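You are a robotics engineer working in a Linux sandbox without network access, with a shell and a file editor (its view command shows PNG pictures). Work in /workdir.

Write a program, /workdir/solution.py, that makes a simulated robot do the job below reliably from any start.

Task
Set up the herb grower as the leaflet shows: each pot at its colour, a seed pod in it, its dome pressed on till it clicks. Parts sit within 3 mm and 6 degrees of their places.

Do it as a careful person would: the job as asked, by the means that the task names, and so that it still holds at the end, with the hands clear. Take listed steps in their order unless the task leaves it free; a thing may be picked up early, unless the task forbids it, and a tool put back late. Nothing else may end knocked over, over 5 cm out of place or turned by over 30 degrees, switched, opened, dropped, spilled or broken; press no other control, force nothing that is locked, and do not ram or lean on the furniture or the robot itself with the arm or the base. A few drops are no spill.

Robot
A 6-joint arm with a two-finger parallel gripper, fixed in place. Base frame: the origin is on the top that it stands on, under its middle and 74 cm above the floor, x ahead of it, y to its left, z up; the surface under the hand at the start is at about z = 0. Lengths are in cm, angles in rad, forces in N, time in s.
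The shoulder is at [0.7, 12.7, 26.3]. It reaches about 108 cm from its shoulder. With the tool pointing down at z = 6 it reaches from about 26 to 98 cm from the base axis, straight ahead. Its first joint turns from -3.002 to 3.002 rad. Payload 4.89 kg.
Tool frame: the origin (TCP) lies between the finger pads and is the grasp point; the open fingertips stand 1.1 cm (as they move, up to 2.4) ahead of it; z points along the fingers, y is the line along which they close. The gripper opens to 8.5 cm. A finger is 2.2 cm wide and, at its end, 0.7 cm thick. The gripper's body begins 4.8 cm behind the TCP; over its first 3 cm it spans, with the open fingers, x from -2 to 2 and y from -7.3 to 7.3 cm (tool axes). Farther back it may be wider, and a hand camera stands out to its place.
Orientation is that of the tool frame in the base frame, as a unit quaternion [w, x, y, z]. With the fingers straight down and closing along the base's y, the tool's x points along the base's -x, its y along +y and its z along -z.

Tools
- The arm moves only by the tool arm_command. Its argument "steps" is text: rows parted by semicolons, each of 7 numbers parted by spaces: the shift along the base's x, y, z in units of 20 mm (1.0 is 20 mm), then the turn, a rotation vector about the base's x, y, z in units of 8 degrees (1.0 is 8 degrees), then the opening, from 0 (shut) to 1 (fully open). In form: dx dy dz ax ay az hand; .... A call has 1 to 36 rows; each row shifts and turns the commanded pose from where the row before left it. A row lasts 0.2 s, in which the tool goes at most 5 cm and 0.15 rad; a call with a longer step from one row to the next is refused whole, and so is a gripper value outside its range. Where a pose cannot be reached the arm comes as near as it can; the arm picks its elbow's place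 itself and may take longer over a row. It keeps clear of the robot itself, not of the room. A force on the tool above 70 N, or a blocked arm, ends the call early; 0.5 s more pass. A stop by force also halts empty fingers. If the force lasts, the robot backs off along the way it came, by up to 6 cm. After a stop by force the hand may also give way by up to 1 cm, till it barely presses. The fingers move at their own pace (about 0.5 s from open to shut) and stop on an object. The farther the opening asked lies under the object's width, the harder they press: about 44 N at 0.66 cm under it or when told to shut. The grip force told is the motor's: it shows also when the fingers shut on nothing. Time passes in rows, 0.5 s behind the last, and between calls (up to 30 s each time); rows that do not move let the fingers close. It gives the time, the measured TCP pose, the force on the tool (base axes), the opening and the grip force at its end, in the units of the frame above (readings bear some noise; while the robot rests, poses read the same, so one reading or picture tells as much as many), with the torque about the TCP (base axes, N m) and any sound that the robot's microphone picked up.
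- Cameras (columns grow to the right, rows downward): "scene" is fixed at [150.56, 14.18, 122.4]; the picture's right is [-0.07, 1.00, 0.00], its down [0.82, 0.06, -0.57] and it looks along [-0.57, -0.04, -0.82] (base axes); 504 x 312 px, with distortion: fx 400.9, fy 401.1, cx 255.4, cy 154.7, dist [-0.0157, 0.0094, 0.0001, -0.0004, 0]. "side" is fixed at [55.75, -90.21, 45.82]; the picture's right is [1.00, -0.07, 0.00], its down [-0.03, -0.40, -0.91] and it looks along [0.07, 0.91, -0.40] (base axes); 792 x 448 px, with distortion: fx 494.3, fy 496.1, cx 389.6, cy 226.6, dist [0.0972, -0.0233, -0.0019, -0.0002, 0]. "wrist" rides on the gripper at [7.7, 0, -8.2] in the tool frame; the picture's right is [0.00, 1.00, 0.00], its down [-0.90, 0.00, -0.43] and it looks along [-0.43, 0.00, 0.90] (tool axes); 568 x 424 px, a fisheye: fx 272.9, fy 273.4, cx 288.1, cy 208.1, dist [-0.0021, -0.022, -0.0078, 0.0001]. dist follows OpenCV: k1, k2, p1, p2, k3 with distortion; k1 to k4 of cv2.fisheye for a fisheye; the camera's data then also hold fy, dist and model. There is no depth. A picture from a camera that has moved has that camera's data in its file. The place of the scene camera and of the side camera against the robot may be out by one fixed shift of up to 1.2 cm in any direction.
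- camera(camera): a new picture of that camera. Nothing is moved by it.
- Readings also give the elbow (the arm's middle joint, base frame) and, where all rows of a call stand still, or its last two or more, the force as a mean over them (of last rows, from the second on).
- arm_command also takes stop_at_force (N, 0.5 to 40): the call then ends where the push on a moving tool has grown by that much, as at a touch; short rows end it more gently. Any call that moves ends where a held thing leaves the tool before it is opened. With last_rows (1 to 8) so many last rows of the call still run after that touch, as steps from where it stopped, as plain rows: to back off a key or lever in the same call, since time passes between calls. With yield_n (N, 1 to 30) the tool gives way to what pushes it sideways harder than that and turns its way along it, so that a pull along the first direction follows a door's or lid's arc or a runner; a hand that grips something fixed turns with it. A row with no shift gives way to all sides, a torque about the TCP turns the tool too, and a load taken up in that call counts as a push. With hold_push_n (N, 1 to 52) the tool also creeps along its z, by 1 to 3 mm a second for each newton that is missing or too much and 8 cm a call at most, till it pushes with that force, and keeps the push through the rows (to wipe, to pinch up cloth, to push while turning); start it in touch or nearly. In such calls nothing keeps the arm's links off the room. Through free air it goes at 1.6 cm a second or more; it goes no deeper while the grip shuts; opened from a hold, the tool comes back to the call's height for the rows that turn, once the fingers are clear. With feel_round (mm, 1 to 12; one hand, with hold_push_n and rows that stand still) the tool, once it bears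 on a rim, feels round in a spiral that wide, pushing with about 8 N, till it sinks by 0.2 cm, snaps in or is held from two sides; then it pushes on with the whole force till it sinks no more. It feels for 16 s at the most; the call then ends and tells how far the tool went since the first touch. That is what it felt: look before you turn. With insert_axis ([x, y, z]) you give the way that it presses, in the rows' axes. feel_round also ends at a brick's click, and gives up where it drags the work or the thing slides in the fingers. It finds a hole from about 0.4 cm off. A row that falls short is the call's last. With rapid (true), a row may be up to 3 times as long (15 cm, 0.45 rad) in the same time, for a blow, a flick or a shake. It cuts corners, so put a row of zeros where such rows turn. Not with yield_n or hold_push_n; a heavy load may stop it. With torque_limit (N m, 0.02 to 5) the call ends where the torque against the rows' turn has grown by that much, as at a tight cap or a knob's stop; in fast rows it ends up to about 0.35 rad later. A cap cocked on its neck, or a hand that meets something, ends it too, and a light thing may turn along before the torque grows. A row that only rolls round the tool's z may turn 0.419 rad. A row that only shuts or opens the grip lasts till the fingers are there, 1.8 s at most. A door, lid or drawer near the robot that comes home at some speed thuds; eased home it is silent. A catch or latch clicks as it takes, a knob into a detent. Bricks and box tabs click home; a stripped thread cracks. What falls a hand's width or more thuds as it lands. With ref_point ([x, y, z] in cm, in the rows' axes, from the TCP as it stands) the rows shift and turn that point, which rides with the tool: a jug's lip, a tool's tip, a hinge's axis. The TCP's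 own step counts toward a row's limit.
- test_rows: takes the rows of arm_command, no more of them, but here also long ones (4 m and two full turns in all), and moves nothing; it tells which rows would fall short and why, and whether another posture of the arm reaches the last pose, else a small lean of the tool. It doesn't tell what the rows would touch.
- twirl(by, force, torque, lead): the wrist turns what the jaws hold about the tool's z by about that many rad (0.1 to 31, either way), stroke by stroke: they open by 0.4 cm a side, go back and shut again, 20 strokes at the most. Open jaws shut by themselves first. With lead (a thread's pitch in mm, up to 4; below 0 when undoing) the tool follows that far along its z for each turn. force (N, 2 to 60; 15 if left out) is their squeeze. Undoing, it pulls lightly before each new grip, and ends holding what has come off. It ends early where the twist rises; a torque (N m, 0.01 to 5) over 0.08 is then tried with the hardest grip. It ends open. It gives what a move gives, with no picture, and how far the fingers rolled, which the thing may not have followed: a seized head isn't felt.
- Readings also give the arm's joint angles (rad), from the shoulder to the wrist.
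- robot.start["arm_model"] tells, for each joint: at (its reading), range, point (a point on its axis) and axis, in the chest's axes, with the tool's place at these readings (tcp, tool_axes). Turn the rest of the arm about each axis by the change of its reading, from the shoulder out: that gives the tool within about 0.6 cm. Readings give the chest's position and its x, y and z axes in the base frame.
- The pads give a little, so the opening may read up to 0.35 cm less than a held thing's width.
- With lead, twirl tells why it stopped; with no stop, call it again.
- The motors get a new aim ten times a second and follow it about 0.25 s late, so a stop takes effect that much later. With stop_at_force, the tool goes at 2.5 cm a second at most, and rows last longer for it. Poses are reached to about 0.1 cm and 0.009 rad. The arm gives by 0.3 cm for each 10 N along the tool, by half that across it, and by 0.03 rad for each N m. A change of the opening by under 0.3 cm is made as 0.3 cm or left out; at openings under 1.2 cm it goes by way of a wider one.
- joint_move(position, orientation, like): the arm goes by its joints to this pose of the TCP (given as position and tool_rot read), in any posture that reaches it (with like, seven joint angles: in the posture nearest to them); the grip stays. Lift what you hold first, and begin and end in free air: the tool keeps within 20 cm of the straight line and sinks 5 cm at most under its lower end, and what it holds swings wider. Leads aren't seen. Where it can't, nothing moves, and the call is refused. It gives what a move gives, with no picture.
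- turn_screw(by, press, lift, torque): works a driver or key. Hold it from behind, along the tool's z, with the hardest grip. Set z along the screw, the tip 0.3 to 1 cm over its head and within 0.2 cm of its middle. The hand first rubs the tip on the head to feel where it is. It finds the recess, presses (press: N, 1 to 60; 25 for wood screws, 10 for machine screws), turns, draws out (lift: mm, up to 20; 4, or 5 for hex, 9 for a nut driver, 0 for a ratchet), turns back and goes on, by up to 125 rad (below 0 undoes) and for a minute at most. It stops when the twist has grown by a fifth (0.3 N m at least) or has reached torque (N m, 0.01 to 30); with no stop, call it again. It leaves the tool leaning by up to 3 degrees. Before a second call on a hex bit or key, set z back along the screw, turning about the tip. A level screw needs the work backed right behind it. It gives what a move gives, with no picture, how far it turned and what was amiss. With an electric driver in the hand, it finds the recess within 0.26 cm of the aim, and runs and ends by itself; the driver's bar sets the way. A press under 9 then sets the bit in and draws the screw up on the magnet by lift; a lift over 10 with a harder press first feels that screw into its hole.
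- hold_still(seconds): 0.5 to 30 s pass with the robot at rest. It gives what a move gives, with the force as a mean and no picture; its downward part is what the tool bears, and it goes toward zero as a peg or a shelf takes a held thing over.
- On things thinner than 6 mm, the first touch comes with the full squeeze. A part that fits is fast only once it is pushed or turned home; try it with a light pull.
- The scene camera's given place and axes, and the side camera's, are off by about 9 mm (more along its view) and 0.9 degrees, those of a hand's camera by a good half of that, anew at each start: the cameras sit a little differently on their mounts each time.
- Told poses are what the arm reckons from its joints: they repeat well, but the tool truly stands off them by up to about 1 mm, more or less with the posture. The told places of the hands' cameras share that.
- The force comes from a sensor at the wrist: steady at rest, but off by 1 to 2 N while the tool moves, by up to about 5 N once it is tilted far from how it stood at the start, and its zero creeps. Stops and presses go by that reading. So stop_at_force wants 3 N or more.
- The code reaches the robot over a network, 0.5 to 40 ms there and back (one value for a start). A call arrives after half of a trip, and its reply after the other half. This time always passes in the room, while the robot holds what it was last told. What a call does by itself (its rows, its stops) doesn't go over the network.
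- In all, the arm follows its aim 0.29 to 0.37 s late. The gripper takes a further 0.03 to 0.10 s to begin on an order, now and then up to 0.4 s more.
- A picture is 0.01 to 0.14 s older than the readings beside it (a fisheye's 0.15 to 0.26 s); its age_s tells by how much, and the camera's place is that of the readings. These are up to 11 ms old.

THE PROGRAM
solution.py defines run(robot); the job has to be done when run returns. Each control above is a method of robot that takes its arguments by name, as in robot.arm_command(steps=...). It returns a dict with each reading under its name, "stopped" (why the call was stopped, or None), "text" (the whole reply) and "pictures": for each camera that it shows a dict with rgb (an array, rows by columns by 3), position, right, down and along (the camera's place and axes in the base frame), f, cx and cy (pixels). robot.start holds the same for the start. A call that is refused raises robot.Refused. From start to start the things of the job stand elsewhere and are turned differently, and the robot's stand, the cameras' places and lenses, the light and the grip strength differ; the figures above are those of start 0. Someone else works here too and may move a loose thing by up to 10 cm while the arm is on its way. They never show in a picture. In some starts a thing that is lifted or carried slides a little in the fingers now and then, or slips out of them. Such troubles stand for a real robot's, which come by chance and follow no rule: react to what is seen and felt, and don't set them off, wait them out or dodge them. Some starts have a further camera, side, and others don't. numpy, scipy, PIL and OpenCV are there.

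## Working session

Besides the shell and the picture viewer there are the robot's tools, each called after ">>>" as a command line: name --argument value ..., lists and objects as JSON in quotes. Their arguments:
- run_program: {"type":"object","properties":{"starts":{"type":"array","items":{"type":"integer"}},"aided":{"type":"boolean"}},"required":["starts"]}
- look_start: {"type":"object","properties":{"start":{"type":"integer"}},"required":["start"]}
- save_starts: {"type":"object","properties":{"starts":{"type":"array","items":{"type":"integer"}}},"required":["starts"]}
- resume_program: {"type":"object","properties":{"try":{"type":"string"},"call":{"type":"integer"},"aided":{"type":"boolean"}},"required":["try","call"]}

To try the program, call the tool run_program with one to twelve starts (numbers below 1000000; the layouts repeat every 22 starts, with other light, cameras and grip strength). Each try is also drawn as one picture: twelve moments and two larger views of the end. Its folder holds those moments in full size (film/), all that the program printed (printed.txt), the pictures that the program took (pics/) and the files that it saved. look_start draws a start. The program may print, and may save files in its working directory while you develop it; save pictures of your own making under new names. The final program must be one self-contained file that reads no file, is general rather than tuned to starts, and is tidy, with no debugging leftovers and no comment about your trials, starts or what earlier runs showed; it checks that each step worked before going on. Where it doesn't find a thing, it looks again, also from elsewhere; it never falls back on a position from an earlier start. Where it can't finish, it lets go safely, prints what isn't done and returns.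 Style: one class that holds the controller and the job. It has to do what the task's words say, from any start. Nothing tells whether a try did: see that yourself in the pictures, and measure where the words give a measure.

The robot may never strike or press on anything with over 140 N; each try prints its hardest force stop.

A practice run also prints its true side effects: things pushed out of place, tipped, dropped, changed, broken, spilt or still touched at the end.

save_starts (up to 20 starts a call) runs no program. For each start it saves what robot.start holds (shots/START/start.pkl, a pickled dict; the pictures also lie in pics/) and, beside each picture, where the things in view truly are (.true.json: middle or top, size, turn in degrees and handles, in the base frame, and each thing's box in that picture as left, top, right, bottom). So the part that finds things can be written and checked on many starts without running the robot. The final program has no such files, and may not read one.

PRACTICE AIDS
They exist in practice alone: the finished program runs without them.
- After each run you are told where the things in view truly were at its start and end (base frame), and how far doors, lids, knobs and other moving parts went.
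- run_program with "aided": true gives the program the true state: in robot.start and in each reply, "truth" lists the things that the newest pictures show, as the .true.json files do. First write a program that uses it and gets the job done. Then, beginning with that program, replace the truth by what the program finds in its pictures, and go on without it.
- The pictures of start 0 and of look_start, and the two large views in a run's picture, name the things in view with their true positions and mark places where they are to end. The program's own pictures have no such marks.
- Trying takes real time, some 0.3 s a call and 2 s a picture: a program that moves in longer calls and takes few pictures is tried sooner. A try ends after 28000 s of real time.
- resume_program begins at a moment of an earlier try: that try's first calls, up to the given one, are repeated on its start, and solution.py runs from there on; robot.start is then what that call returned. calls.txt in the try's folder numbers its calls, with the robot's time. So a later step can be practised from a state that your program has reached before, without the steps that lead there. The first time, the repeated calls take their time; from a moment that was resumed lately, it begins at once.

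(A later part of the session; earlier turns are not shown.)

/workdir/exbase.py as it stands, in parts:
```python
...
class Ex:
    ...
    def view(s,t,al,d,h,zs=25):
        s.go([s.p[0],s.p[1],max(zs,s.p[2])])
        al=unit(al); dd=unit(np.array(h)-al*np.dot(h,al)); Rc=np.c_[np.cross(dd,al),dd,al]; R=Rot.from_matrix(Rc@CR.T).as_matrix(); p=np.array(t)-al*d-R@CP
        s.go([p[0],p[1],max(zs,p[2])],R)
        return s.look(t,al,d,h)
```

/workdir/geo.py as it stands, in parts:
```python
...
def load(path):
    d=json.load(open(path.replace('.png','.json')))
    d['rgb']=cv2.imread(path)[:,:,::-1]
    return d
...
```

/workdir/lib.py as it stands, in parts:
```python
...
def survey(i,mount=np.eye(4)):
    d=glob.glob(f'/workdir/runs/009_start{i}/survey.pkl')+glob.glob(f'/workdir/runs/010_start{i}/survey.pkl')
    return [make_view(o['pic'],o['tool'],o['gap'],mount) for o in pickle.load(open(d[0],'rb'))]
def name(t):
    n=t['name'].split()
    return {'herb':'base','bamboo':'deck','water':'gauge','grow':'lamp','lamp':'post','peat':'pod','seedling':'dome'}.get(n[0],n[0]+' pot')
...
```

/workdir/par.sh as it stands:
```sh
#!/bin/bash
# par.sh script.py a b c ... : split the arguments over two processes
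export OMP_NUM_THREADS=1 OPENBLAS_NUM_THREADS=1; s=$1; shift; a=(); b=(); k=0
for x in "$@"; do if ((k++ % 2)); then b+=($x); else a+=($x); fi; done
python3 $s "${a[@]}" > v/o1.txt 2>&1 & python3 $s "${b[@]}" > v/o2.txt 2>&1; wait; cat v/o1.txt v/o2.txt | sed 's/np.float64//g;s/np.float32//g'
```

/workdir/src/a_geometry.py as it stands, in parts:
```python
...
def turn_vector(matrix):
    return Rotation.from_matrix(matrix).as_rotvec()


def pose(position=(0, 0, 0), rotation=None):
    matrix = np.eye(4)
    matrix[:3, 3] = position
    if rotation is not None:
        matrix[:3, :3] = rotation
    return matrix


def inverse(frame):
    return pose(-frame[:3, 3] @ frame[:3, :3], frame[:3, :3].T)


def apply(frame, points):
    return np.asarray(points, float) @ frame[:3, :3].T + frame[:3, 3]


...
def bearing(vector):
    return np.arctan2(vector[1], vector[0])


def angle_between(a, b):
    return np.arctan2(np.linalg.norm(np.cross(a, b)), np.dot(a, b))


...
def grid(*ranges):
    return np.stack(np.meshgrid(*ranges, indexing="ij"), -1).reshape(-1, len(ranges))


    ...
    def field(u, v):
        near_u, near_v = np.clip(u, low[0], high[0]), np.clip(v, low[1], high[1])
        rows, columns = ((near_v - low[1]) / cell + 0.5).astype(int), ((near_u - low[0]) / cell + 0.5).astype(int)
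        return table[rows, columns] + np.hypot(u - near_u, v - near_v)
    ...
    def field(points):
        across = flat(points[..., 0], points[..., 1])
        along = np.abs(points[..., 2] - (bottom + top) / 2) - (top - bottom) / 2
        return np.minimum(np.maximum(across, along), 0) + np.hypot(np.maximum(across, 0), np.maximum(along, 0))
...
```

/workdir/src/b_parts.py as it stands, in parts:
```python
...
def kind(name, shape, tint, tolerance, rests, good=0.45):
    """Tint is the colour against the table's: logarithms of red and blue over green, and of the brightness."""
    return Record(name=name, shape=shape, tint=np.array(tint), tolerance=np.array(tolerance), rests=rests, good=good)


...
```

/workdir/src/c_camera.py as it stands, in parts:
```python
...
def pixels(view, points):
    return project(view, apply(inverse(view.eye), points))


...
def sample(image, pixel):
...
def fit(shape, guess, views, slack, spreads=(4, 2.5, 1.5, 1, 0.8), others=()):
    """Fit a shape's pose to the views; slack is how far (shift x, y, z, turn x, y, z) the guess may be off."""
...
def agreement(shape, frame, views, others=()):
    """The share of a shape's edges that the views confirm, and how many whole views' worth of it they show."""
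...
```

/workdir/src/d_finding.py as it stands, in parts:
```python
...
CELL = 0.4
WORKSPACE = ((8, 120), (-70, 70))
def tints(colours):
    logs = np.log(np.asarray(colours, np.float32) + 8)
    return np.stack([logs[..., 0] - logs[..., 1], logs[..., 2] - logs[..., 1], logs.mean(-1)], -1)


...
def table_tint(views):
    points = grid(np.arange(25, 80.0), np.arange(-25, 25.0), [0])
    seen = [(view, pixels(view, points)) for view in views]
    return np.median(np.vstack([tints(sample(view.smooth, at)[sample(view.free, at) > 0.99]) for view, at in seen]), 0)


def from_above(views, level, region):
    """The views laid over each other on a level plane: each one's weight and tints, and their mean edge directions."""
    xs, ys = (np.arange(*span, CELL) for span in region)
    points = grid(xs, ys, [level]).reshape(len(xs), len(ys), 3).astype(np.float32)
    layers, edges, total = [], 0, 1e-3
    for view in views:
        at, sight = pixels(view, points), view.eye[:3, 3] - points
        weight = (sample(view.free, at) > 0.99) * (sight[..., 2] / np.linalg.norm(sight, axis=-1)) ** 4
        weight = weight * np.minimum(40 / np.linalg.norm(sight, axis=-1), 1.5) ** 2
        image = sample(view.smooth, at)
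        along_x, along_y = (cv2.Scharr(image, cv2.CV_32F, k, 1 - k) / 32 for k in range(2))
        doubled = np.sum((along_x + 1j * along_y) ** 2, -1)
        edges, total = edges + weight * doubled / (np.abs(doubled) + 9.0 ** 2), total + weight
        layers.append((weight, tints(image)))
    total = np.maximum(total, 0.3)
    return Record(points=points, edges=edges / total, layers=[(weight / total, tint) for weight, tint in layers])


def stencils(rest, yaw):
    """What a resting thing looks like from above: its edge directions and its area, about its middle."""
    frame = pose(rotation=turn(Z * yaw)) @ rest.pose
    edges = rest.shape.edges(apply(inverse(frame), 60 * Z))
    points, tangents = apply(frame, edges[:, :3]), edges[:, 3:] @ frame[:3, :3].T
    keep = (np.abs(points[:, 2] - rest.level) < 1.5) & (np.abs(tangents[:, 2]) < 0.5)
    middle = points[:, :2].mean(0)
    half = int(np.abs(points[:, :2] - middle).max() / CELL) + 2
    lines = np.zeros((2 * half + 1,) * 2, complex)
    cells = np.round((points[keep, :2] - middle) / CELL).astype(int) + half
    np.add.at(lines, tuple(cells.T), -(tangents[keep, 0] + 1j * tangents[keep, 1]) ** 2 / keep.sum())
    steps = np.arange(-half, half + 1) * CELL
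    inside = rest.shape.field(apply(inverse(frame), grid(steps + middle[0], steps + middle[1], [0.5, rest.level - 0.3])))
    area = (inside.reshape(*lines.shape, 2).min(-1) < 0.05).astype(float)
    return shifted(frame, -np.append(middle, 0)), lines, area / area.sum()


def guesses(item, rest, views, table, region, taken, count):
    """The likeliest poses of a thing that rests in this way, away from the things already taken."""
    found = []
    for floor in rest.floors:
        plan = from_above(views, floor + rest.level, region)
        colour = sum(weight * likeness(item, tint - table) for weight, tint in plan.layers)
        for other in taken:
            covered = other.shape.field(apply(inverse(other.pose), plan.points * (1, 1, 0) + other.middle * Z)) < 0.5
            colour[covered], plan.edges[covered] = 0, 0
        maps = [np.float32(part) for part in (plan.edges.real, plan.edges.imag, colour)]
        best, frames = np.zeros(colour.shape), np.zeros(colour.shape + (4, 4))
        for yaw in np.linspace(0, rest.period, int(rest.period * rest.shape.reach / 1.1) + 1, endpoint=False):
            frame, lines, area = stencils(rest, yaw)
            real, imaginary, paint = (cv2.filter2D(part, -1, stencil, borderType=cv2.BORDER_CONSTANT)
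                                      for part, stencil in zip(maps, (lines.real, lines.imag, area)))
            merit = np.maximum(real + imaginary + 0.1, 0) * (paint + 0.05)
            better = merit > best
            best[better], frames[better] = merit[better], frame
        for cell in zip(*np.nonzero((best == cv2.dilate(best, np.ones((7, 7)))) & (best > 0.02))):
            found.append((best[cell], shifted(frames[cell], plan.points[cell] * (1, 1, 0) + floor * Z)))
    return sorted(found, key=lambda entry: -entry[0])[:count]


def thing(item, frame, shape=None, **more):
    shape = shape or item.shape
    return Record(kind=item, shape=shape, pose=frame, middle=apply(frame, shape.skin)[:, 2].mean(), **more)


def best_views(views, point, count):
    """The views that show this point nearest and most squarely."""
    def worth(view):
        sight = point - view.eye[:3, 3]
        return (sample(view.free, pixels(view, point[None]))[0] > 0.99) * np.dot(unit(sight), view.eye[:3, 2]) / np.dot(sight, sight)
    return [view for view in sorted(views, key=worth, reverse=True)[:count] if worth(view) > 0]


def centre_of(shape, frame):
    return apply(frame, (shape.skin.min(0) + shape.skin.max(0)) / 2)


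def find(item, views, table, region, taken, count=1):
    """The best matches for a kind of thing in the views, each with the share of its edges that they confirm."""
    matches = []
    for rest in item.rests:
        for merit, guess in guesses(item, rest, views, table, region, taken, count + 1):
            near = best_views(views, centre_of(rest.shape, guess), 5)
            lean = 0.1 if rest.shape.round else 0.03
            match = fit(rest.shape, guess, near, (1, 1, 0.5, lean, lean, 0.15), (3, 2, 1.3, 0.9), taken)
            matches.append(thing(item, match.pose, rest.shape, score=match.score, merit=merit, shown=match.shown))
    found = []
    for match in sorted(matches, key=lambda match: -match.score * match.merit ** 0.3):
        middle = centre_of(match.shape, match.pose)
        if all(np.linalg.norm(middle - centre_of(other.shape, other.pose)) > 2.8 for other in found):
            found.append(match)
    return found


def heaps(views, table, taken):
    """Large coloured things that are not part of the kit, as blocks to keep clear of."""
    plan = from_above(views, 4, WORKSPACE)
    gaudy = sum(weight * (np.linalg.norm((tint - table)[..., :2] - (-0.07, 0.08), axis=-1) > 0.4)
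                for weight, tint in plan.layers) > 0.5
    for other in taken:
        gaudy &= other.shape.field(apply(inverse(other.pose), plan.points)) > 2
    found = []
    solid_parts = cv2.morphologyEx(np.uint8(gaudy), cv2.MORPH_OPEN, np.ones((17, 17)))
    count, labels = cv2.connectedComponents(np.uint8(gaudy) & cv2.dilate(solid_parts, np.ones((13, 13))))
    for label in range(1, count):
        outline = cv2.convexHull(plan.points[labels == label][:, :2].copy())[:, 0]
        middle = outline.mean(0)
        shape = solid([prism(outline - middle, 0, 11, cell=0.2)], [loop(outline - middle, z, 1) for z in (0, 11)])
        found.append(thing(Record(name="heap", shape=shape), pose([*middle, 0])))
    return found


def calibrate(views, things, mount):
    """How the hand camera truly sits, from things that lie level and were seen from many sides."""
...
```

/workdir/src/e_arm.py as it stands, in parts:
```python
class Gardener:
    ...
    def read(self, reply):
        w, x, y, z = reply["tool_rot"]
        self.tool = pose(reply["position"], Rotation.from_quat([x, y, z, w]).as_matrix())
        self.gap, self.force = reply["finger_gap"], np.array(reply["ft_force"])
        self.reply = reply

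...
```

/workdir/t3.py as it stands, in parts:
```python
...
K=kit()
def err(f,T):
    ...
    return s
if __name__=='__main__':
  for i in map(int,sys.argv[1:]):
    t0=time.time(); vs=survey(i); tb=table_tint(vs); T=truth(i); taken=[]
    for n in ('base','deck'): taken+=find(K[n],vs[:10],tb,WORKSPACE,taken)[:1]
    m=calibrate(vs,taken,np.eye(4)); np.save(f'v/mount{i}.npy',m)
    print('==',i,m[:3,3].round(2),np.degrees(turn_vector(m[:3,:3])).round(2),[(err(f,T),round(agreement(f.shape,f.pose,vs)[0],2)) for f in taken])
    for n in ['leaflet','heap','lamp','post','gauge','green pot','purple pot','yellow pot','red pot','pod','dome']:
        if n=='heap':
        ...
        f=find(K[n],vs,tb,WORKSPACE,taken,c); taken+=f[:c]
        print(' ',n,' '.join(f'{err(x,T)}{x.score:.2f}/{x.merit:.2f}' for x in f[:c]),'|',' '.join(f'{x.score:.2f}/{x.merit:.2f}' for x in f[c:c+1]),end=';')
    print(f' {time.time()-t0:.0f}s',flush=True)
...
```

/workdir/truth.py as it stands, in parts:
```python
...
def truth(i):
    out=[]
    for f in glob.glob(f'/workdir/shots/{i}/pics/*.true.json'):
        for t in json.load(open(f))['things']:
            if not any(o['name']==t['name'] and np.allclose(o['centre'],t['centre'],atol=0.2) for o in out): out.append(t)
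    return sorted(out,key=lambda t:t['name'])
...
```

```bash
cd /workdir && python3 - <<'E'
s=open('src/d_finding.py').read()
a=s.index('def find(item'); b=s.index('def heaps')
s=s[:a]+'''def find(item, views, table, region, taken, count=1):
    """The best matches for a kind of thing in the views, best first; score tells how well edges and colour agree."""
    matches, found = [], []
    for rest in item.rests:
        for merit, guess in guesses(item, rest, views, table, region, taken, count + 2):
            near = best_views(views, centre_of(rest.shape, guess), 5)
            lean = 0.1 if rest.shape.round else 0.03
            match = fit(rest.shape, guess, near, (1, 1, 0.4, lean, lean, 0.15), (2.5, 1.8, 1.3, 0.9), taken)
            score = match.score * min(1, merit / 0.3) * (1 if rest is item.rests[0] else 0.9)
            matches.append(thing(item, match.pose, rest.shape, score=score, merit=merit))
    for match in sorted(matches, key=lambda match: -match.score):
        middle = centre_of(match.shape, match.pose)
        if all(np.linalg.norm(middle - centre_of(other.shape, other.pose)) > 2.8 for other in found):
            found.append(match)
    return found


'''+s[b:]
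s=s.replace("axis=-1) > 0.4)","axis=-1) > 0.3)")
s=s.replace("""            covered = other.shape.field(apply(inverse(other.pose), plan.points * (1, 1, 0) + other.middle * Z)) < 0.5
""","""            covered = np.any([other.shape.field(apply(inverse(other.pose), plan.points * (1, 1, 0) + z * Z)) < 0.8
                              for z in other.levels], 0)
""").replace("middle=apply(frame, shape.skin)[:, 2].mean(), **more","levels=np.percentile(apply(frame, shape.skin)[:, 2], (5, 60)), **more")
s=s.replace("""    for label in range(1, count):
        outline""","""    for label in np.unique(labels[solid_parts > 0]):
        outline""").replace("count, labels = cv2.connectedComponents(np.uint8(gaudy) & cv2.dilate(solid_parts, np.ones((13, 13))))","labels = cv2.connectedComponents(np.uint8(gaudy) & cv2.dilate(solid_parts, np.ones((13, 13))))[1]")
open('src/d_finding.py','w').write(s)
s=open('t3.py').read()
s=s.replace("""    for n in ('base','deck'): taken+=find(K[n],vs[:10],tb,WORKSPACE,taken)[:1]
    m=calibrate(vs,taken,np.eye(4)); np.save(f'v/mount{i}.npy',m)
    print('==',i,m[:3,3].round(2),np.degrees(turn_vector(m[:3,:3])).round(2),[(err(f,T),round(agreement(f.shape,f.pose,vs)[0],2)) for f in taken])
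""","""    vs=survey(i,np.load(f'v/mount{i}.npy')); print('==',i,end=' ')
""").replace("['leaflet','heap',","['base','deck','leaflet','heap',")
s=s.replace("""print(' ',n,' '.join(f'{err(x,T)}{x.score:.2f}/{x.merit:.2f}' for x in f[:c]),'|',' '.join(f'{x.score:.2f}/{x.merit:.2f}' for x in f[c:c+1]),end=';')""",
"""print(' '+n[:4],' '.join(f'{x.score:.2f}'+brief(x,T) for x in f[:c])+'|'+' '.join(f'{x.score:.2f}' for x in f[c:c+1]),end=';')""")
s=s.replace("if __name__","""def brief(f,T):
    c=centre_of(f.kind.shape,f.pose); ts=[t for t in T if name(t)==f.kind.name]
    if not ts: return f'@{c[0]:.0f},{c[1]:.0f}y{np.degrees(bearing(f.pose[:3,0])):.0f}'
    t=min(ts,key=lambda t:np.linalg.norm(c-t['centre'])); d=np.linalg.norm(c-t['centre']); tilt=np.degrees(angle_between(f.pose[:3,2],Z))
    if d>3: return '?' if f.kind.name=='dome' else err(f,T)
    return err(f,T) if d>0.6 or abs(tilt-t['tilt'])>6 else ''
if __name__""")
open('t3.py','w').write(s)
E
./par.sh t3.py $(seq 0 21)
```

```text
== 0  base 0.75|0.17; deck 0.76|0.61; leaf 0.86@69,49y46|0.32; heap [([36.0, 26.0], 17)]; lamp 0.70|0.47; post 0.65|0.17; gaug 0.19@[ 28. -19.   1.]t89|0.18; gree 0.49|0.08; purp 0.48|0.10; yell 0.41[0.20 0.55 -0.33]t3/0|0.08; red  0.59|0.05; pod 0.81 0.77 0.77 0.74|0.08; dome 0.55 0.46 0.45 0.40?|0.06; 28s
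== 2  base 0.76|0.17; deck 0.81|0.61; leaf 0.80@63,42y46|0.44; heap [([30.0, 20.0], 17)]; lamp 0.73|0.54; post 0.68|0.19; gaug 0.50|0.27; gree 0.56|0.09; purp 0.49|0.10; yell 0.51|0.07; red  0.62|0.04; pod 0.84 0.83 0.80 0.73|0.14; dome 0.47[0.09 -0.38 -0.46]t3/0 0.46[-0.04 -0.37 -0.53]t2/0 0.45? 0.44|0.06; 29s
== 4  base 0.74|0.05; deck 0.77|0.60; leaf 0.66@67,44y53|0.40; heap [([36.0, 27.0], 17)]; lamp 0.68|0.47; post 0.68|0.39; gaug 0.19@[85. 61.  2.]t85|0.17; gree 0.53|0.08; purp 0.48[-0.40 0.16 0.47]t3/0|0.09; yell 0.51|0.07; red  0.50|0.04; pod 0.77 0.75 0.73 0.70|0.22; dome 0.49 0.46? 0.46[0.02 -0.38 -0.59]t3/0 0.42[-0.15 -0.50 -0.53]|0.03; 32s
== 6  base 0.73|0.09; deck 0.77|0.55; leaf 0.86@66,45y44|0.44; heap []; lamp 0.66|0.45; post 0.62|0.16; gaug 0.42|0.18; gree 0.51|0.08; purp 0.54|0.08; yell 0.52[-0.07 -0.27 -0.53]|0.15; red  0.56|0.04; pod 0.78 0.77 0.74 0.70|0.12; dome 0.50 0.50 0.48? 0.46[0.03 -0.36 -0.57]t4/0|0.08; 31s
== 8  base 0.75|0.13; deck 0.79|0.61; leaf 0.72@65,40y48|0.25; heap [([33.0, 23.0], 18)]; lamp 0.70|0.47; post 0.73|0.13; gaug 0.25@[80. 62.  1.]t86|0.23; gree 0.49|0.09; purp 0.48|0.09; yell 0.55|0.07; red  0.58|0.04; pod 0.83 0.76 0.75 0.74|0.18; dome 0.50? 0.50 0.43[-0.15 -0.30 -0.60]t3/0 0.38[-0.22 -0.37 -0.60]t2/0|0.04; 31s
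== 10  base 0.74|0.10; deck 0.80|0.49; leaf 0.74@68,43y46|0.21; heap []; lamp 0.65|0.46; post 0.56|0.18; gaug 0.17@[ 26. -20.   1.]t89|0.16; gree 0.52|0.08; purp 0.47|0.09; yell 0.49|0.13; red  0.57|0.03; pod 0.82 0.81 0.80 0.70|0.14; dome 0.55[-0.15 -0.19 -0.56]t3/0 0.51? 0.47[-0.23 -0.23 -0.66]t3/0 0.43[-0.02 -0.36 -0.32]t7/14|0.08; 31s
== 12  base 0.70|0.11; deck 0.70|0.40; leaf 0.75@60,38y45|0.30; heap [([29.0, 25.0], 15)]; lamp 0.60|0.48; post 0.60|0.28; gaug 0.25@[76. 58.  5.]t1|0.20; gree 0.50|0.08; purp 0.50|0.09; yell 0.39|0.14; red  0.53|0.04; pod 0.80 0.78 0.78 0.77|0.16; dome 0.48[-0.21 -0.17 -0.54]t3/0 0.48 0.47? 0.46|0.13; 31s
== 14  base 0.76|0.15; deck 0.78|0.59; leaf 0.75@59,37y46|0.37; heap [([25.0, 16.0], 17)]; lamp 0.76|0.54; post 0.65|0.32; gaug 0.24@[74. 56.  5.]t1|0.21; gree 0.60|0.09; purp 0.58|0.11; yell 0.46|0.07; red  0.55|0.05; pod 0.84 0.83 0.82 0.80|0.16; dome 0.55 0.49 0.49? 0.48|0.14; 31s
== 16  base 0.77|0.12; deck 0.78|0.46; leaf 0.81@61,40y47|0.34; heap [([30.0, 20.0], 15)]; lamp 0.73|0.51; post 0.65|0.25; gaug 0.14@[61. 62.  2.]t86|0.13; gree 0.55|0.08; purp 0.54|0.10; yell 0.50|0.11; red  0.57|0.02; pod 0.83 0.81 0.80 0.70|0.19; dome 0.50[-0.07 -0.16 -0.58] 0.47? 0.44 0.43|0.09; 30s
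== 18  base 0.73|0.12; deck 0.72|0.61; leaf 0.84@71,49y45|0.31; heap [([35.0, 27.0], 16)]; lamp 0.64|0.44; post 0.53|0.15; gaug 0.14@[65. 63.  1.]t87|0.11; gree 0.51|0.08; purp 0.54|0.10; yell 0.48|0.08; red  0.56|0.04; pod 0.77 0.77 0.76 0.67|0.08; dome 0.49 0.46 0.46? 0.45|0.07; 30s
== 20  base 0.76|0.13; deck 0.82|0.62; leaf 0.87@70,48y39|0.37; heap [([39.0, 30.0], 14)]; lamp 0.71|0.49; post 0.66|0.22; gaug 0.47|0.18; gree 0.63|0.09; purp 0.59|0.11; yell 0.50|0.14; red  0.59|0.04; pod 0.82 0.80 0.80 0.79|0.13; dome 0.53 0.52[0.04 -0.37 -0.51]t2/0 0.52[-0.02 -0.43 -0.52]t3/0 0.49?|0.11; 30s
== 1  base 0.75|0.13; deck 0.81|0.58; leaf 0.63@57,34y56|0.38; heap [([26.0, 17.0], 16)]; lamp 0.74|0.55; post 0.71|0.34; gaug 0.25@[68. 63.  2.]t85|0.21; gree 0.60|0.09; purp 0.62|0.10; yell 0.47|0.07; red  0.60|0.07; pod 0.87 0.83 0.71 0.59|0.24; dome 0.56[0.12 -0.35 -0.53]t3/0 0.55 0.47[0.19 -0.44 -0.53] 0.38?|0.07; 29s
== 3  base 0.73|0.11; deck 0.80|0.58; leaf 0.64@62,38y42|0.36; heap [([30.0, 20.0], 16)]; lamp 0.70|0.51; post 0.71|0.28; gaug 0.48|0.23; gree 0.50|0.09; purp 0.57|0.11; yell 0.46|0.07; red  0.60|0.04; pod 0.84 0.81 0.80 0.75|0.13; dome 0.51 0.50 0.49? 0.48[-0.02 -0.29 -0.61]t2/0|0.09; 30s
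== 5  base 0.77|0.17; deck 0.84|0.62; leaf 0.87@67,46y44|0.35; heap [([32.0, 23.0], 16)]; lamp 0.73|0.52; post 0.67|0.17; gaug 0.50|0.18; gree 0.51|0.09; purp 0.64|0.10; yell 0.45|0.07; red  0.63|0.04; pod 0.87 0.83 0.79 0.78|0.12; dome 0.57 0.52[0.04 -0.21 -0.63] 0.48 0.45?|0.05; 31s
== 7  base 0.77|0.15; deck 0.78|0.61; leaf 0.87@71,48y45|0.43; heap [([36.0, 27.0], 16)]; lamp 0.67|0.48; post 0.69|0.17; gaug 0.18@[65. 62.  1.]t85|0.16; gree 0.57|0.09; purp 0.61|0.10; yell 0.43|0.07; red  0.59|0.05; pod 0.81 0.81 0.80 0.71|0.08; dome 0.53 0.51[-0.18 -0.30 -0.60] 0.48? 0.47[-0.14 -0.44 -0.56]t2/0|0.13; 32s
== 9  base 0.74|0.16; deck 0.68|0.50; leaf 0.73@74,46y45|0.23; heap [([35.0, 29.0], 17)]; lamp 0.62|0.44; post 0.59|0.22; gaug 0.36|0.19; gree 0.50|0.08; purp 0.53|0.09; yell 0.56|0.06; red  0.54|0.04; pod 0.74 0.73 0.72 0.68|0.10; dome 0.45 0.45 0.43 0.42?|0.06; 32s
== 11  base 0.74|0.16; deck 0.76|0.51; leaf 0.78@64,40y46|; heap [([30.0, 22.0], 17)]; lamp 0.66|0.51; post 0.65|0.08; gaug 0.21@[72. 65.  6.]t3|0.21; gree 0.50|0.09; purp 0.55|0.10; yell 0.53|0.07; red  0.62|0.05; pod 0.82 0.81 0.81 0.79|0.13; dome 0.51 0.48 0.45? 0.44|0.07; 31s
== 13  base 0.78|0.14; deck 0.86|0.52; leaf 0.82@63,41y46|0.41; heap [([31.0, 18.0], 16)]; lamp 0.73|0.53; post 0.68|0.18; gaug 0.28@[81. 61.  5.]t0|0.20; gree 0.54|0.09; purp 0.63|0.11; yell 0.54|0.11; red  0.62|0.05; pod 0.85 0.85 0.72 0.59|0.17; dome 0.53[-0.10 -0.21 -0.66]t3/0 0.52? 0.50 0.50[0.08 -0.32 -0.52]t3/0|0.09; 30s
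== 15  base 0.75|0.12; deck 0.81|0.64; leaf 0.79@64,43y46|0.36; heap [([33.0, 24.0], 16)]; lamp 0.69|0.48; post 0.68|0.18; gaug 0.30@[81. 64.  5.]t1|0.22; gree 0.62|0.09; purp 0.62|0.11; yell 0.67|0.10; red  0.62|0.04; pod 0.81 0.80 0.80 0.76|0.18; dome 0.53 0.52[-0.15 -0.22 -0.62] 0.48[-0.12 -0.30 -0.60]t3/0 0.46?|0.09; 30s
== 17  base 0.73|0.10; deck 0.75|0.57; leaf 0.86@68,47y43|0.45; heap [([36.0, 31.0], 14)]; lamp 0.65|0.45; post 0.57|0.18; gaug 0.21@[ 58. -21.   1.]t90|0.17; gree 0.49|0.08; purp 0.56|0.09; yell 0.46|0.14; red  0.55|0.04; pod 0.78 0.78 0.67 0.45|0.11; dome 0.48 0.47[-0.05 -0.25 -0.70] 0.46[0.03 -0.38 -0.49]t4/0 0.42?|0.02; 31s
== 19  base 0.76|0.15; deck 0.77|0.61; leaf 0.87@70,49y42|0.33; heap [([36.0, 27.0], 16)]; lamp 0.66|0.44; post 0.67|0.21; gaug 0.22@[ 30. -16.   1.]t91|0.20; gree 0.60|0.09; purp 0.63|0.10; yell 0.54|0.06; red  0.64|0.04; pod 0.77 0.77 0.74 0.54|0.08; dome 0.52[0.11 -0.37 -0.58]t4/0 0.50? 0.49[0.13 -0.45 -0.49]t5/0 0.41[0.13 -0.49 -0.43]t7/15|0.10; 31s
== 21  base 0.75|0.15; deck 0.75|0.63; leaf 0.73@61,40y49|0.42; heap [([30.0, 20.0], 17)]; lamp 0.72|0.51; post 0.67|0.31; gaug 0.30@[79. 56.  2.]t84|0.23; gree 0.62|0.09; purp 0.61|0.10; yell 0.62|0.09; red  0.62|0.04; pod 0.82 0.81 0.81 0.76|0.18; dome 0.50[0.02 -0.28 -0.55] 0.48 0.48? 0.47|0.06; 29s
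```

```bash
cd /workdir && cat > t7.py <<'E'
from t3 import *
for i in map(int,sys.argv[1:]):
    vs=survey(i,np.load(f'v/mount{i}.npy')); tb=table_tint(vs); T=truth(i); c=np.array([t for t in T if name(t)=='gauge'][0]['centre'])
    taken=[thing(K[n],p) for n,p in pickle.load(open(f'v/found{i}.pkl','rb')) if n in('base','deck','leaflet','lamp','post')]
    g=guesses(K['gauge'],K['gauge'].rests[0],vs,tb,WORKSPACE,taken,40)
    r=[(k,round(m,2)) for k,(m,f) in enumerate(g) if np.linalg.norm(f[:2,3]-c[:2])<1.5]
    b=best_views(vs,c,3)
    print(i,r,round(g[0][0],2),'leafdist',taken[2].shape.field(apply(inverse(taken[2].pose),c*(1,1,0)+Z)).round(1),[(z,np.mean([tints(sample(v.smooth,pixels(v,np.array([[c[0],c[1],z+.8]]))))[0]-tb for v in b],0).round(2).tolist()) for z in (6.5,7,7.5)])
E
./par.sh t7.py 0 1 4 7 8 10 12 16 17 18 | sed 's/0000[0-9]*//g;s/9999[0-9]*//g'
```

```text
0 [(3, (0.27))] 0.39 leafdist 9.1 [(6.5, [0.12, 0.12, 0.05]), (7, [0.10, 0.12, 0.10]), (7.5, [-0.0, 0.12, 0.15])]
4 [(4, (0.23))] 0.39 leafdist 11.5 [(6.5, [0.12, 0.12, 0.09]), (7, [0.1, 0.12, 0.12]), (7.5, [-0.00, 0.12, 0.17])]
8 [(7, (0.25))] 0.36 leafdist 8.4 [(6.5, [0.14, 0.15, 0.18]), (7, [0.14, 0.15, 0.2]), (7.5, [0.05, 0.15, 0.25])]
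12 [(6, (0.25))] 0.42 leafdist 10.8 [(6.5, [0.14, 0.1, -0.2]), (7, [0.14, 0.1, -0.14]), (7.5, [0.03, 0.10, -0.03])]
17 [(5, (0.27))] 0.47 leafdist 7.5 [(6.5, [0.07, 0.14, -0.25]), (7, [0.03, 0.14, -0.25]), (7.5, [-0.03, 0.15, -0.23])]
1 [(6, (0.28))] 0.4 leafdist 14.8 [(6.5, [0.11, 0.14, -0.02]), (7, [0.12, 0.12, -0.00]), (7.5, [0.09, 0.14, 0.03])]
7 [(5, (0.24))] 0.48 leafdist 8.7 [(6.5, [0.12, 0.12, -0.03]), (7, [0.11, 0.12, 0.01]), (7.5, [0.01, 0.12, -0.07])]
10 [(18, (0.2))] 0.29 leafdist 8.7 [(6.5, [0.15, 0.1, -0.23]), (7, [0.17, 0.1, -0.15]), (7.5, [0.07, 0.1, -0.09])]
16 [(4, (0.32))] 0.53 leafdist 9.3 [(6.5, [0.15, 0.1, -0.2]), (7, [0.17, 0.1, -0.1]), (7.5, [0.10, 0.10, 0.00])]
18 [(5, (0.27))] 0.41 leafdist 12.3 [(6.5, [0.03, 0.12, -0.33]), (7, [0.03, 0.14, -0.27]), (7.5, [-0.02, 0.14, -0.25])]
```

```bash
cd /workdir && python3 - <<'E'
s=open('src/d_finding.py').read()
s=s.replace('''def from_above(views, level, region):
    """The views laid over each other on a level plane: each one's weight and tints, and their mean edge directions."""''','''def unexplained(view, taken):
    """The part of a picture that none of these things fills."""
    mask = view.free.copy()
    for other in taken:
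        outline = pixels(view, apply(other.pose, other.shape.skin))
        cv2.fillConvexPoly(mask, cv2.convexHull(np.round(outline).astype(np.int32)), 0)
    return cv2.erode(mask, np.ones((3, 3)))


def from_above(views, level, region, taken):
    """The views laid over each other on a level plane: each one's weight and tints, and their mean edge directions."""''')
s=s.replace("weight = (sample(view.free, at) > 0.99) * (sight","weight = (sample(unexplained(view, taken), at) > 0.99) * (sight")
a=s.index("        for other in taken:\n            covered"); b=s.index("        maps = [")
s=s[:a]+s[b:]
s=s.replace("from_above(views, floor + rest.level, region)","from_above(views, floor + rest.level, region, taken)")
s=s.replace("""from_above(views, 4, WORKSPACE)""","from_above(views, 4, WORKSPACE, taken)")
s=s.replace("""    for other in taken:
        gaudy &= other.shape.field(apply(inverse(other.pose), plan.points)) > 2
""","")
s=s.replace("""    shape = shape or item.shape
    return Record(kind=item, shape=shape, pose=frame, levels=np.percentile(apply(frame, shape.skin)[:, 2], (5, 60)), **more)""","""    return Record(kind=item, shape=shape or item.shape, pose=frame, **more)""")
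s=s.replace("axis=-1) > 0.3)","axis=-1) > 0.25)")
s=s.replace("min(1, merit / 0.3)","min(1, merit / 0.25)")
open('src/d_finding.py','w').write(s)
s=open('t3.py').read()
s=s.replace("d>0.6 or abs(tilt-t['tilt'])>6","d>0.8 or abs(tilt-t['tilt'])>9")
open('t3.py','w').write(s)
E
./par.sh t3.py $(seq 0 21) | sed 's/gree.*red /../'
```

```text
== 0  base 0.75|0.20; deck 0.76|0.61; leaf 0.86@69,49y46|0.33; heap [([36.0, 26.0], 17)]; lamp 0.70|0.47; post 0.65|0.20; gaug 0.47|0.20; .. 0.59|0.05; pod 0.81 0.77 0.77 0.74|0.12; dome 0.55 0.47 0.46 0.40?|0.06; 27s
== 2  base 0.76|0.21; deck 0.81|0.61; leaf 0.80@63,42y46|0.44; heap [([30.0, 20.0], 17)]; lamp 0.73|0.54; post 0.68|0.14; gaug 0.50|0.38; .. 0.62|0.05; pod 0.84 0.83 0.80 0.73|0.17; dome 0.47 0.46 0.45? 0.44|0.05; 27s
== 4  base 0.74|0.06; deck 0.77|0.60; leaf 0.66@67,44y53|0.40; heap [([36.0, 27.0], 17)]; lamp 0.68|0.47; post 0.68|0.39; gaug 0.46@[55. 44.  1.]t91|0.44; .. 0.50|0.05; pod 0.77 0.75 0.73 0.70|0.31; dome 0.49 0.46? 0.46 0.43|0.05; 27s
== 6  base 0.73|0.11; deck 0.77|0.55; leaf 0.86@66,45y44|0.44; heap [([38.0, 26.0], 17)]; lamp 0.66|0.45; post 0.62|0.28; gaug 0.42|0.17; .. 0.56|0.05; pod 0.78 0.77 0.74 0.70|0.15; dome 0.50 0.50 0.48? 0.46|0.04; 28s
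== 8  base 0.75|0.16; deck 0.79|0.61; leaf 0.72@65,40y48|0.25; heap [([32.0, 24.0], 17)]; lamp 0.70|0.47; post 0.73|0.53; gaug 0.47|0.42; .. 0.60|0.05; pod 0.83 0.76 0.75 0.74|0.26; dome 0.50? 0.50 0.43 0.38|0.04; 28s
== 10  base 0.74|0.12; deck 0.80|0.58; leaf 0.74@68,43y46|0.22; heap [([33.0, 18.0], 14)]; lamp 0.65|0.46; post 0.56|0.16; gaug 0.41@[55. 43.  1.]t88|0.38; .. 0.57|0.05; pod 0.82 0.81 0.80 0.70|0.17; dome 0.55 0.51? 0.47 0.43|0.04; 27s
== 12  base 0.70|0.13; deck 0.70|0.48; leaf 0.75@60,38y45|0.39; heap [([29.0, 20.0], 16)]; lamp 0.60|0.48; post 0.60|0.47; gaug 0.47|0.41; .. 0.53|0.05; pod 0.80 0.78 0.78 0.77|0.18; dome 0.48 0.48 0.47? 0.46|0.02; 27s
== 14  base 0.76|0.18; deck 0.78|0.59; leaf 0.75@59,37y46|0.37; heap [([25.0, 17.0], 17)]; lamp 0.76|0.54; post 0.65|0.35; gaug 0.48|0.40; .. 0.62|0.06; pod 0.84 0.83 0.82 0.80|0.19; dome 0.55 0.49 0.49? 0.48|0.03; 27s
== 16  base 0.77|0.14; deck 0.78|0.55; leaf 0.81@61,40y47|0.36; heap [([29.0, 20.0], 16)]; lamp 0.73|0.51; post 0.65|0.28; gaug 0.48|0.41; .. 0.57|0.05; pod 0.83 0.81 0.80 0.70|0.22; dome 0.50 0.47? 0.44 0.43|0.09; 26s
== 18  base 0.73|0.15; deck 0.72|0.61; leaf 0.84@71,49y45|0.37; heap [([36.0, 28.0], 16)]; lamp 0.64|0.44; post 0.53|0.20; gaug 0.45|0.15; .. 0.56|0.05; pod 0.77 0.77 0.76 0.67|0.10; dome 0.49 0.46 0.46? 0.45|0.01; 28s
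== 20  base 0.76|0.16; deck 0.82|0.62; leaf 0.87@70,48y39|0.43; heap [([36.0, 28.0], 17)]; lamp 0.71|0.49; post 0.66|0.27; gaug 0.47|0.19; .. 0.59|0.05; pod 0.82 0.80 0.80 0.79|0.16; dome 0.53 0.52 0.52 0.49?|0.03; 29s
== 1  base 0.75|0.16; deck 0.81|0.58; leaf 0.63@57,34y56|0.38; heap [([26.0, 18.0], 17)]; lamp 0.74|0.55; post 0.74@[44. 30.  0.]t91|0.71; gaug 0.49|0.29; .. 0.60|0.05; pod 0.87 0.83 0.71 0.59|0.24; dome 0.56 0.55 0.47 0.38?|0.02; 27s
== 3  base 0.73|0.14; deck 0.80|0.58; leaf 0.64@62,38y42|0.36; heap [([30.0, 22.0], 17)]; lamp 0.70|0.51; post 0.71|0.26; gaug 0.48|0.31; .. 0.60|0.05; pod 0.84 0.81 0.80 0.75|0.21; dome 0.51 0.50 0.49? 0.48|0.04; 27s
== 5  base 0.77|0.20; deck 0.84|0.62; leaf 0.87@67,46y44|0.35; heap [([33.0, 24.0], 16)]; lamp 0.73|0.52; post 0.67|0.30; gaug 0.50|0.24; .. 0.63|0.05; pod 0.87 0.83 0.79 0.78|0.11; dome 0.57 0.52 0.48 0.45?|0.03; 28s
== 7  base 0.77|0.19; deck 0.78|0.61; leaf 0.87@71,48y45|0.43; heap [([36.0, 27.0], 16)]; lamp 0.67|0.48; post 0.69|0.23; gaug 0.46|0.20; .. 0.59|0.06; pod 0.81 0.81 0.80 0.71|0.10; dome 0.53 0.51 0.48? 0.47|0.03; 29s
== 9  base 0.74|0.19; deck 0.68|0.50; leaf 0.73@74,46y45|0.24; heap [([36.0, 29.0], 17)]; lamp 0.62|0.44; post 0.59|0.38; gaug 0.44@[60. 46.  1.]t86|0.41; .. 0.54|0.04; pod 0.74 0.73 0.72 0.68|0.12; dome 0.45 0.45 0.43 0.42?|0.06; 30s
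== 11  base 0.74|0.20; deck 0.76|0.56; leaf 0.78@64,40y46|; heap [([30.0, 20.0], 16)]; lamp 0.66|0.51; post 0.65|0.09; gaug 0.43|0.21; .. 0.62|0.05; pod 0.82 0.81 0.81 0.79|0.16; dome 0.51 0.48 0.45? 0.44|0.03; 27s
== 13  base 0.78|0.16; deck 0.86|0.62; leaf 0.82@63,41y46|0.41; heap [([29.0, 21.0], 16)]; lamp 0.73|0.53; post 0.68|0.32; gaug 0.52|0.23; .. 0.62|0.06; pod 0.85 0.85 0.72 0.59|0.14; dome 0.53 0.52? 0.50 0.50|0.16; 28s
== 15  base 0.75|0.14; deck 0.81|0.64; leaf 0.79@64,43y46|0.36; heap [([32.0, 23.0], 17)]; lamp 0.69|0.48; post 0.68|0.22; gaug 0.22@[ 27. -21.   1.]t90|0.15; .. 0.62|0.05; pod 0.81 0.80 0.80 0.76|0.30; dome 0.53 0.52 0.48 0.46?|0.15; 28s
== 17  base 0.73|0.12; deck 0.75|0.59; leaf 0.86@68,47y43|0.45; heap [([36.0, 25.0], 17)]; lamp 0.65|0.45; post 0.58|0.24; gaug 0.44|0.24; .. 0.57|0.05; pod 0.78 0.78 0.67 0.45|0.14; dome 0.48 0.47 0.46 0.42?|0.02; 27s
== 19  base 0.76|0.18; deck 0.77|0.61; leaf 0.87@70,49y42|0.33; heap [([36.0, 27.0], 17)]; lamp 0.66|0.44; post 0.67|0.25; gaug 0.42|0.22; .. 0.64|0.05; pod 0.77 0.77 0.74 0.54|0.10; dome 0.52 0.50? 0.49 0.41|0.04; 28s
== 21  base 0.75|0.19; deck 0.75|0.63; leaf 0.73@61,40y49|0.42; heap [([29.0, 20.0], 17)]; lamp 0.72|0.51; post 0.67|0.23; gaug 0.47|0.31; .. 0.62|0.05; pod 0.82 0.81 0.81 0.76|0.14; dome 0.50 0.48 0.48? 0.47|0.03; 29s
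```

```bash
cd /workdir && python3 - <<'E'
s=open('src/d_finding.py').read()
a=s.index('def unexplained'); b=s.index('def stencils')
s=s[:a]+'''def from_above(views, level, region, taken):
    """The views laid over each other on a level plane: each one's weight and tints, and their mean edge directions.
    Left out is what the things already taken stand on or hide."""
    xs, ys = (np.arange(*span, CELL) for span in region)
    points = grid(xs, ys, [level]).reshape(len(xs), len(ys), 3).astype(np.float32)
    vacant, tall = np.ones(points.shape[:2], bool), []
    for other in taken:
        near = np.linalg.norm(points - other.pose[:3, 3], axis=-1) < other.shape.reach + 5
        heights = apply(other.pose, other.shape.skin)[:, 2]
        for z in np.percentile(heights, (5, 60)):
            vacant[near] &= other.shape.field(apply(inverse(other.pose), points[near] * (1, 1, 0) + z * Z)) > 0.8
        tall += [(other, heights.max())] * int(heights.max() > 15)
    layers, edges, total = [], 0, 0
    for view in views:
        at, sight = pixels(view, points), view.eye[:3, 3] - points
        length = np.linalg.norm(sight, axis=-1)
        weight = vacant * (sample(view.free, at) > 0.99) * (sight[..., 2] / length) ** 4 * np.minimum(40 / length, 1.5) ** 2
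        for other, top in tall:
            rising = sight[::4, ::4] / sight[::4, ::4, 2:]
            gaps = [other.shape.field(apply(inverse(other.pose), points[::4, ::4] + rising * (z - level)))
                    for z in np.linspace(0.5, top, 10)]
            weight *= cv2.resize(np.min(gaps, 0), weight.shape[::-1]) > 2.5
        image = sample(view.smooth, at)
        along_x, along_y = (cv2.Scharr(image, cv2.CV_32F, k, 1 - k) / 32 for k in range(2))
        doubled = np.sum((along_x + 1j * along_y) ** 2, -1)
        edges, total = edges + weight * doubled / (np.abs(doubled) + 9.0 ** 2), total + weight
        layers.append((weight, tints(image)))
    total = np.maximum(total, 0.25)
    return Record(points=points, edges=edges / total, layers=[(weight / total, tint) for weight, tint in layers])


'''+s[b:]
s=s.replace("rest, views, table, region, taken, count + 2)","rest, views, table, region, taken, count + 3)")
open('src/d_finding.py','w').write(s)
E
./par.sh t3.py $(seq 0 21) | sed 's/gree.*red /../;s/base.*heap/../'
```

```text
== 0  .. [([36.0, 26.0], 17)]; lamp 0.70|0.47; post 0.65|0.27; gaug 0.47|0.20; .. 0.59|0.05; pod 0.81 0.77 0.77 0.74|0.10; dome 0.55 0.47 0.45 0.40?|0.06; 30s
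== 2  .. [([30.0, 20.0], 17)]; lamp 0.73|0.54; post 0.68|0.19; gaug 0.50|0.22; .. 0.62|0.05; pod 0.84 0.83 0.80 0.73|0.15; dome 0.47 0.46 0.45? 0.44|0.04; 30s
== 4  .. [([36.0, 27.0], 17)]; lamp 0.68|0.47; post 0.68|0.39; gaug 0.45|0.19; .. 0.50|0.05; pod 0.77 0.75 0.73 0.70|0.14; dome 0.49 0.46? 0.46 0.42|0.04; 30s
== 6  .. [([38.0, 26.0], 17)]; lamp 0.66|0.45; post 0.62|0.36; gaug 0.42|0.17; .. 0.56|0.05; pod 0.78 0.77 0.74 0.70|0.15; dome 0.50 0.50 0.48? 0.46|0.04; 31s
== 8  .. [([32.0, 25.0], 17)]; lamp 0.70|0.47; post 0.73|0.17; gaug 0.47|0.24; .. 0.58|0.05; pod 0.83 0.76 0.75 0.74|0.12; dome 0.50? 0.50 0.43 0.38|0.04; 31s
== 10  .. [([33.0, 18.0], 14)]; lamp 0.65|0.46; post 0.56|0.16; gaug 0.39|0.22; .. 0.57|0.05; pod 0.82 0.81 0.80 0.70|0.17; dome 0.55 0.51? 0.47 0.43|0.04; 30s
== 12  .. [([29.0, 20.0], 16)]; lamp 0.60|0.48; post 0.60|0.17; gaug 0.47|0.23; .. 0.53|0.05; pod 0.80 0.78 0.78 0.77|0.18; dome 0.48 0.48 0.47? 0.46|0.02; 31s
== 14  .. [([26.0, 16.0], 17)]; lamp 0.76|0.54; post 0.65|0.19; gaug 0.48|0.21; .. 0.55|0.06; pod 0.84 0.83 0.82 0.80|0.17; dome 0.55 0.49 0.49? 0.48|0.03; 30s
== 16  .. [([29.0, 20.0], 16)]; lamp 0.73|0.51; post 0.65|0.22; gaug 0.48|0.15; .. 0.57|0.06; pod 0.83 0.81 0.80 0.70|0.17; dome 0.50 0.47? 0.44 0.43|0.02; 29s
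== 18  .. [([36.0, 28.0], 16)]; lamp 0.64|0.44; post 0.53|0.20; gaug 0.45|0.18; .. 0.56|0.05; pod 0.77 0.77 0.76 0.67|0.10; dome 0.49 0.46 0.46? 0.45|0.01; 28s
== 20  .. [([37.0, 29.0], 17)]; lamp 0.71|0.49; post 0.66|0.27; gaug 0.47|0.19; .. 0.59|0.05; pod 0.82 0.80 0.80 0.79|0.16; dome 0.53 0.52 0.52 0.49?|0.03; 27s
== 1  .. [([26.0, 19.0], 18)]; lamp 0.74|0.55; post 0.71|0.37; gaug 0.49|0.23; .. 0.60|0.05; pod 0.87 0.83 0.71 0.59|0.24; dome 0.56 0.55 0.47 0.38?|0.02; 31s
== 3  .. [([30.0, 22.0], 17)]; lamp 0.70|0.51; post 0.71|0.21; gaug 0.48|0.23; .. 0.60|0.05; pod 0.84 0.81 0.80 0.75|0.13; dome 0.51 0.50 0.49? 0.48|0.04; 30s
== 5  .. [([33.0, 24.0], 16)]; lamp 0.73|0.52; post 0.67|0.30; gaug 0.50|0.22; .. 0.63|0.05; pod 0.87 0.83 0.79 0.78|0.11; dome 0.57 0.52 0.48 0.45?|0.03; 30s
== 7  .. [([36.0, 27.0], 16)]; lamp 0.67|0.48; post 0.69|0.27; gaug 0.46|0.20; .. 0.59|0.06; pod 0.81 0.81 0.80 0.71|0.10; dome 0.53 0.51 0.48? 0.47|0.03; 30s
== 9  .. [([36.0, 29.0], 17)]; lamp 0.62|0.44; post 0.59|0.19; gaug 0.39|0.17; .. 0.54|0.04; pod 0.74 0.73 0.72 0.68|0.12; dome 0.45 0.45 0.43 0.42?|0.06; 29s
== 11  .. [([30.0, 20.0], 16)]; lamp 0.66|0.51; post 0.65|0.16; gaug 0.43|0.21; .. 0.62|0.05; pod 0.82 0.81 0.81 0.79|0.10; dome 0.51 0.48 0.45? 0.44|0.03; 30s
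== 13  .. [([29.0, 21.0], 16)]; lamp 0.73|0.53; post 0.68|0.27; gaug 0.52|0.24; .. 0.62|0.06; pod 0.85 0.85 0.72 0.59|0.13; dome 0.53 0.52? 0.50 0.50|0.03; 31s
== 15  .. [([32.0, 23.0], 17)]; lamp 0.69|0.48; post 0.68|0.21; gaug 0.36|0.22; .. 0.62|0.05; pod 0.81 0.80 0.80 0.76|0.14; dome 0.53 0.52 0.48 0.46?|0.04; 31s
== 17  .. [([36.0, 25.0], 17)]; lamp 0.65|0.45; post 0.63|0.30; gaug 0.44|0.24; .. 0.57|0.05; pod 0.78 0.78 0.67 0.45|0.14; dome 0.48 0.47 0.46 0.42?|0.03; 29s
== 19  .. [([36.0, 27.0], 17)]; lamp 0.66|0.44; post 0.67|0.27; gaug 0.42|0.22; .. 0.64|0.05; pod 0.77 0.77 0.74 0.54|0.10; dome 0.52 0.50? 0.49 0.41|0.03; 28s
== 21  .. [([29.0, 20.0], 17)]; lamp 0.72|0.51; post 0.67|0.16; gaug 0.47|0.21; .. 0.62|0.05; pod 0.82 0.81 0.81 0.76|0.19; dome 0.50 0.48 0.48? 0.47|0.04; 27s
```

```bash
cd /workdir
python3 - <<'E'
import pickle
d=pickle.load(open('/workdir/shots/0/start.pkl','rb'))
print({k:v for k,v in d.items() if k not in('pictures',)})
E
sed -n 1,12p runs/009_start0/calls.txt; ls runs/009_start0
```

```text
{'stopped': None, 'text': 'time: 0.0\nposition: [37.96, 27.97, 33.69]\ntool_rot: [-0.001, -0.001, 1.0, 0.0]\nft_force: [0.0, 0.0, 0.0]\nwrist_torque: [0.0, 0.0, 0.0]\nfinger_gap: 8.52\ngripper_force: 0.1\njoint angles: [0.396, -0.176, 0.0, 2.012, 1.833, 1.571, 0.396]\nelbow: [-1.2, -2.21, 68.1]\nchest position: [-0.01, 0.01, 26.3]\nchest axes: [[1.0, 0.0002, 0.0], [-0.0002, 1.0, 0.0], [0.0, 0.0, 1.0]]', 'time': 0.0, 'position': [37.96, 27.97, 33.69], 'tool_rot': [-0.001, -0.001, 1.0, 0.0], 'ft_force': [0.0, 0.0, 0.0], 'wrist_torque': [0.0, 0.0, 0.0], 'finger_gap': 8.52, 'gripper_force': 0.1, 'joint angles': [0.396, -0.176, 0.0, 2.012, 1.833, 1.571, 0.396], 'elbow': [-1.2, -2.21, 68.1], 'chest position': [-0.01, 0.01, 26.3], 'chest axes': [[1.0, 0.0002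, 0.0], [-0.0002, 1.0, 0.0], [0.0, 0.0, 1.0]], 'arm_model': {'at': [0.39706, -0.17715, 0.0, 2.01202, 1.83294, 1.56992, 0.39602], 'range': [[-2.96706, 2.96706], [-1.65806, 1.95477], [0.0, 0.0], [0.03491, 2.86234], [-1.15192, 4.76475], [-2.96706, 2.96706], [-3.05433, 3.05433]], 'point': [[6.0, 0.0, 0.0], [0.66, 12.73, 0.0], [0.66, 12.73, 0.0], [-1.18, -2.25, 41.84], [33.72, 12.38, 31.6], [28.81, 24.09, 31.6], [38.01, 27.96, 21.58]], 'axis': [[0.0, 0.0, 1.0], [-0.3867, 0.9222, 0.0], [0.0, 0.0, 0.0], [-0.3867, 0.9222, 0.0], [0.3867, -0.9222, 0.0], [-0.9222, -0.3867, 0.0021], [-0.0022, 0.0, -1.0]], 'slides': [False, False, False, False, False, False, False], 'tcp': [37.98, 27.96, 7.38], 'tool_axes': [[-1.0, -0.0011, 0.0022], [-0.0011, 1.0, 0.0], [-0.0022, 0.0, -1.0]]}}
1 1.1 s arm_command
2 2.7 s arm_command
3 3.7 s hold_still
4 3.8 s camera
5 5.8 s arm_command
6 6.8 s hold_still
7 6.8 s camera
8 8.9 s arm_command
9 9.9 s hold_still
10 9.9 s camera
11 11.8 s arm_command
12 12.8 s hold_still
calls.txt
film
film.png
pics
printed.txt
solution.py
survey.pkl
```

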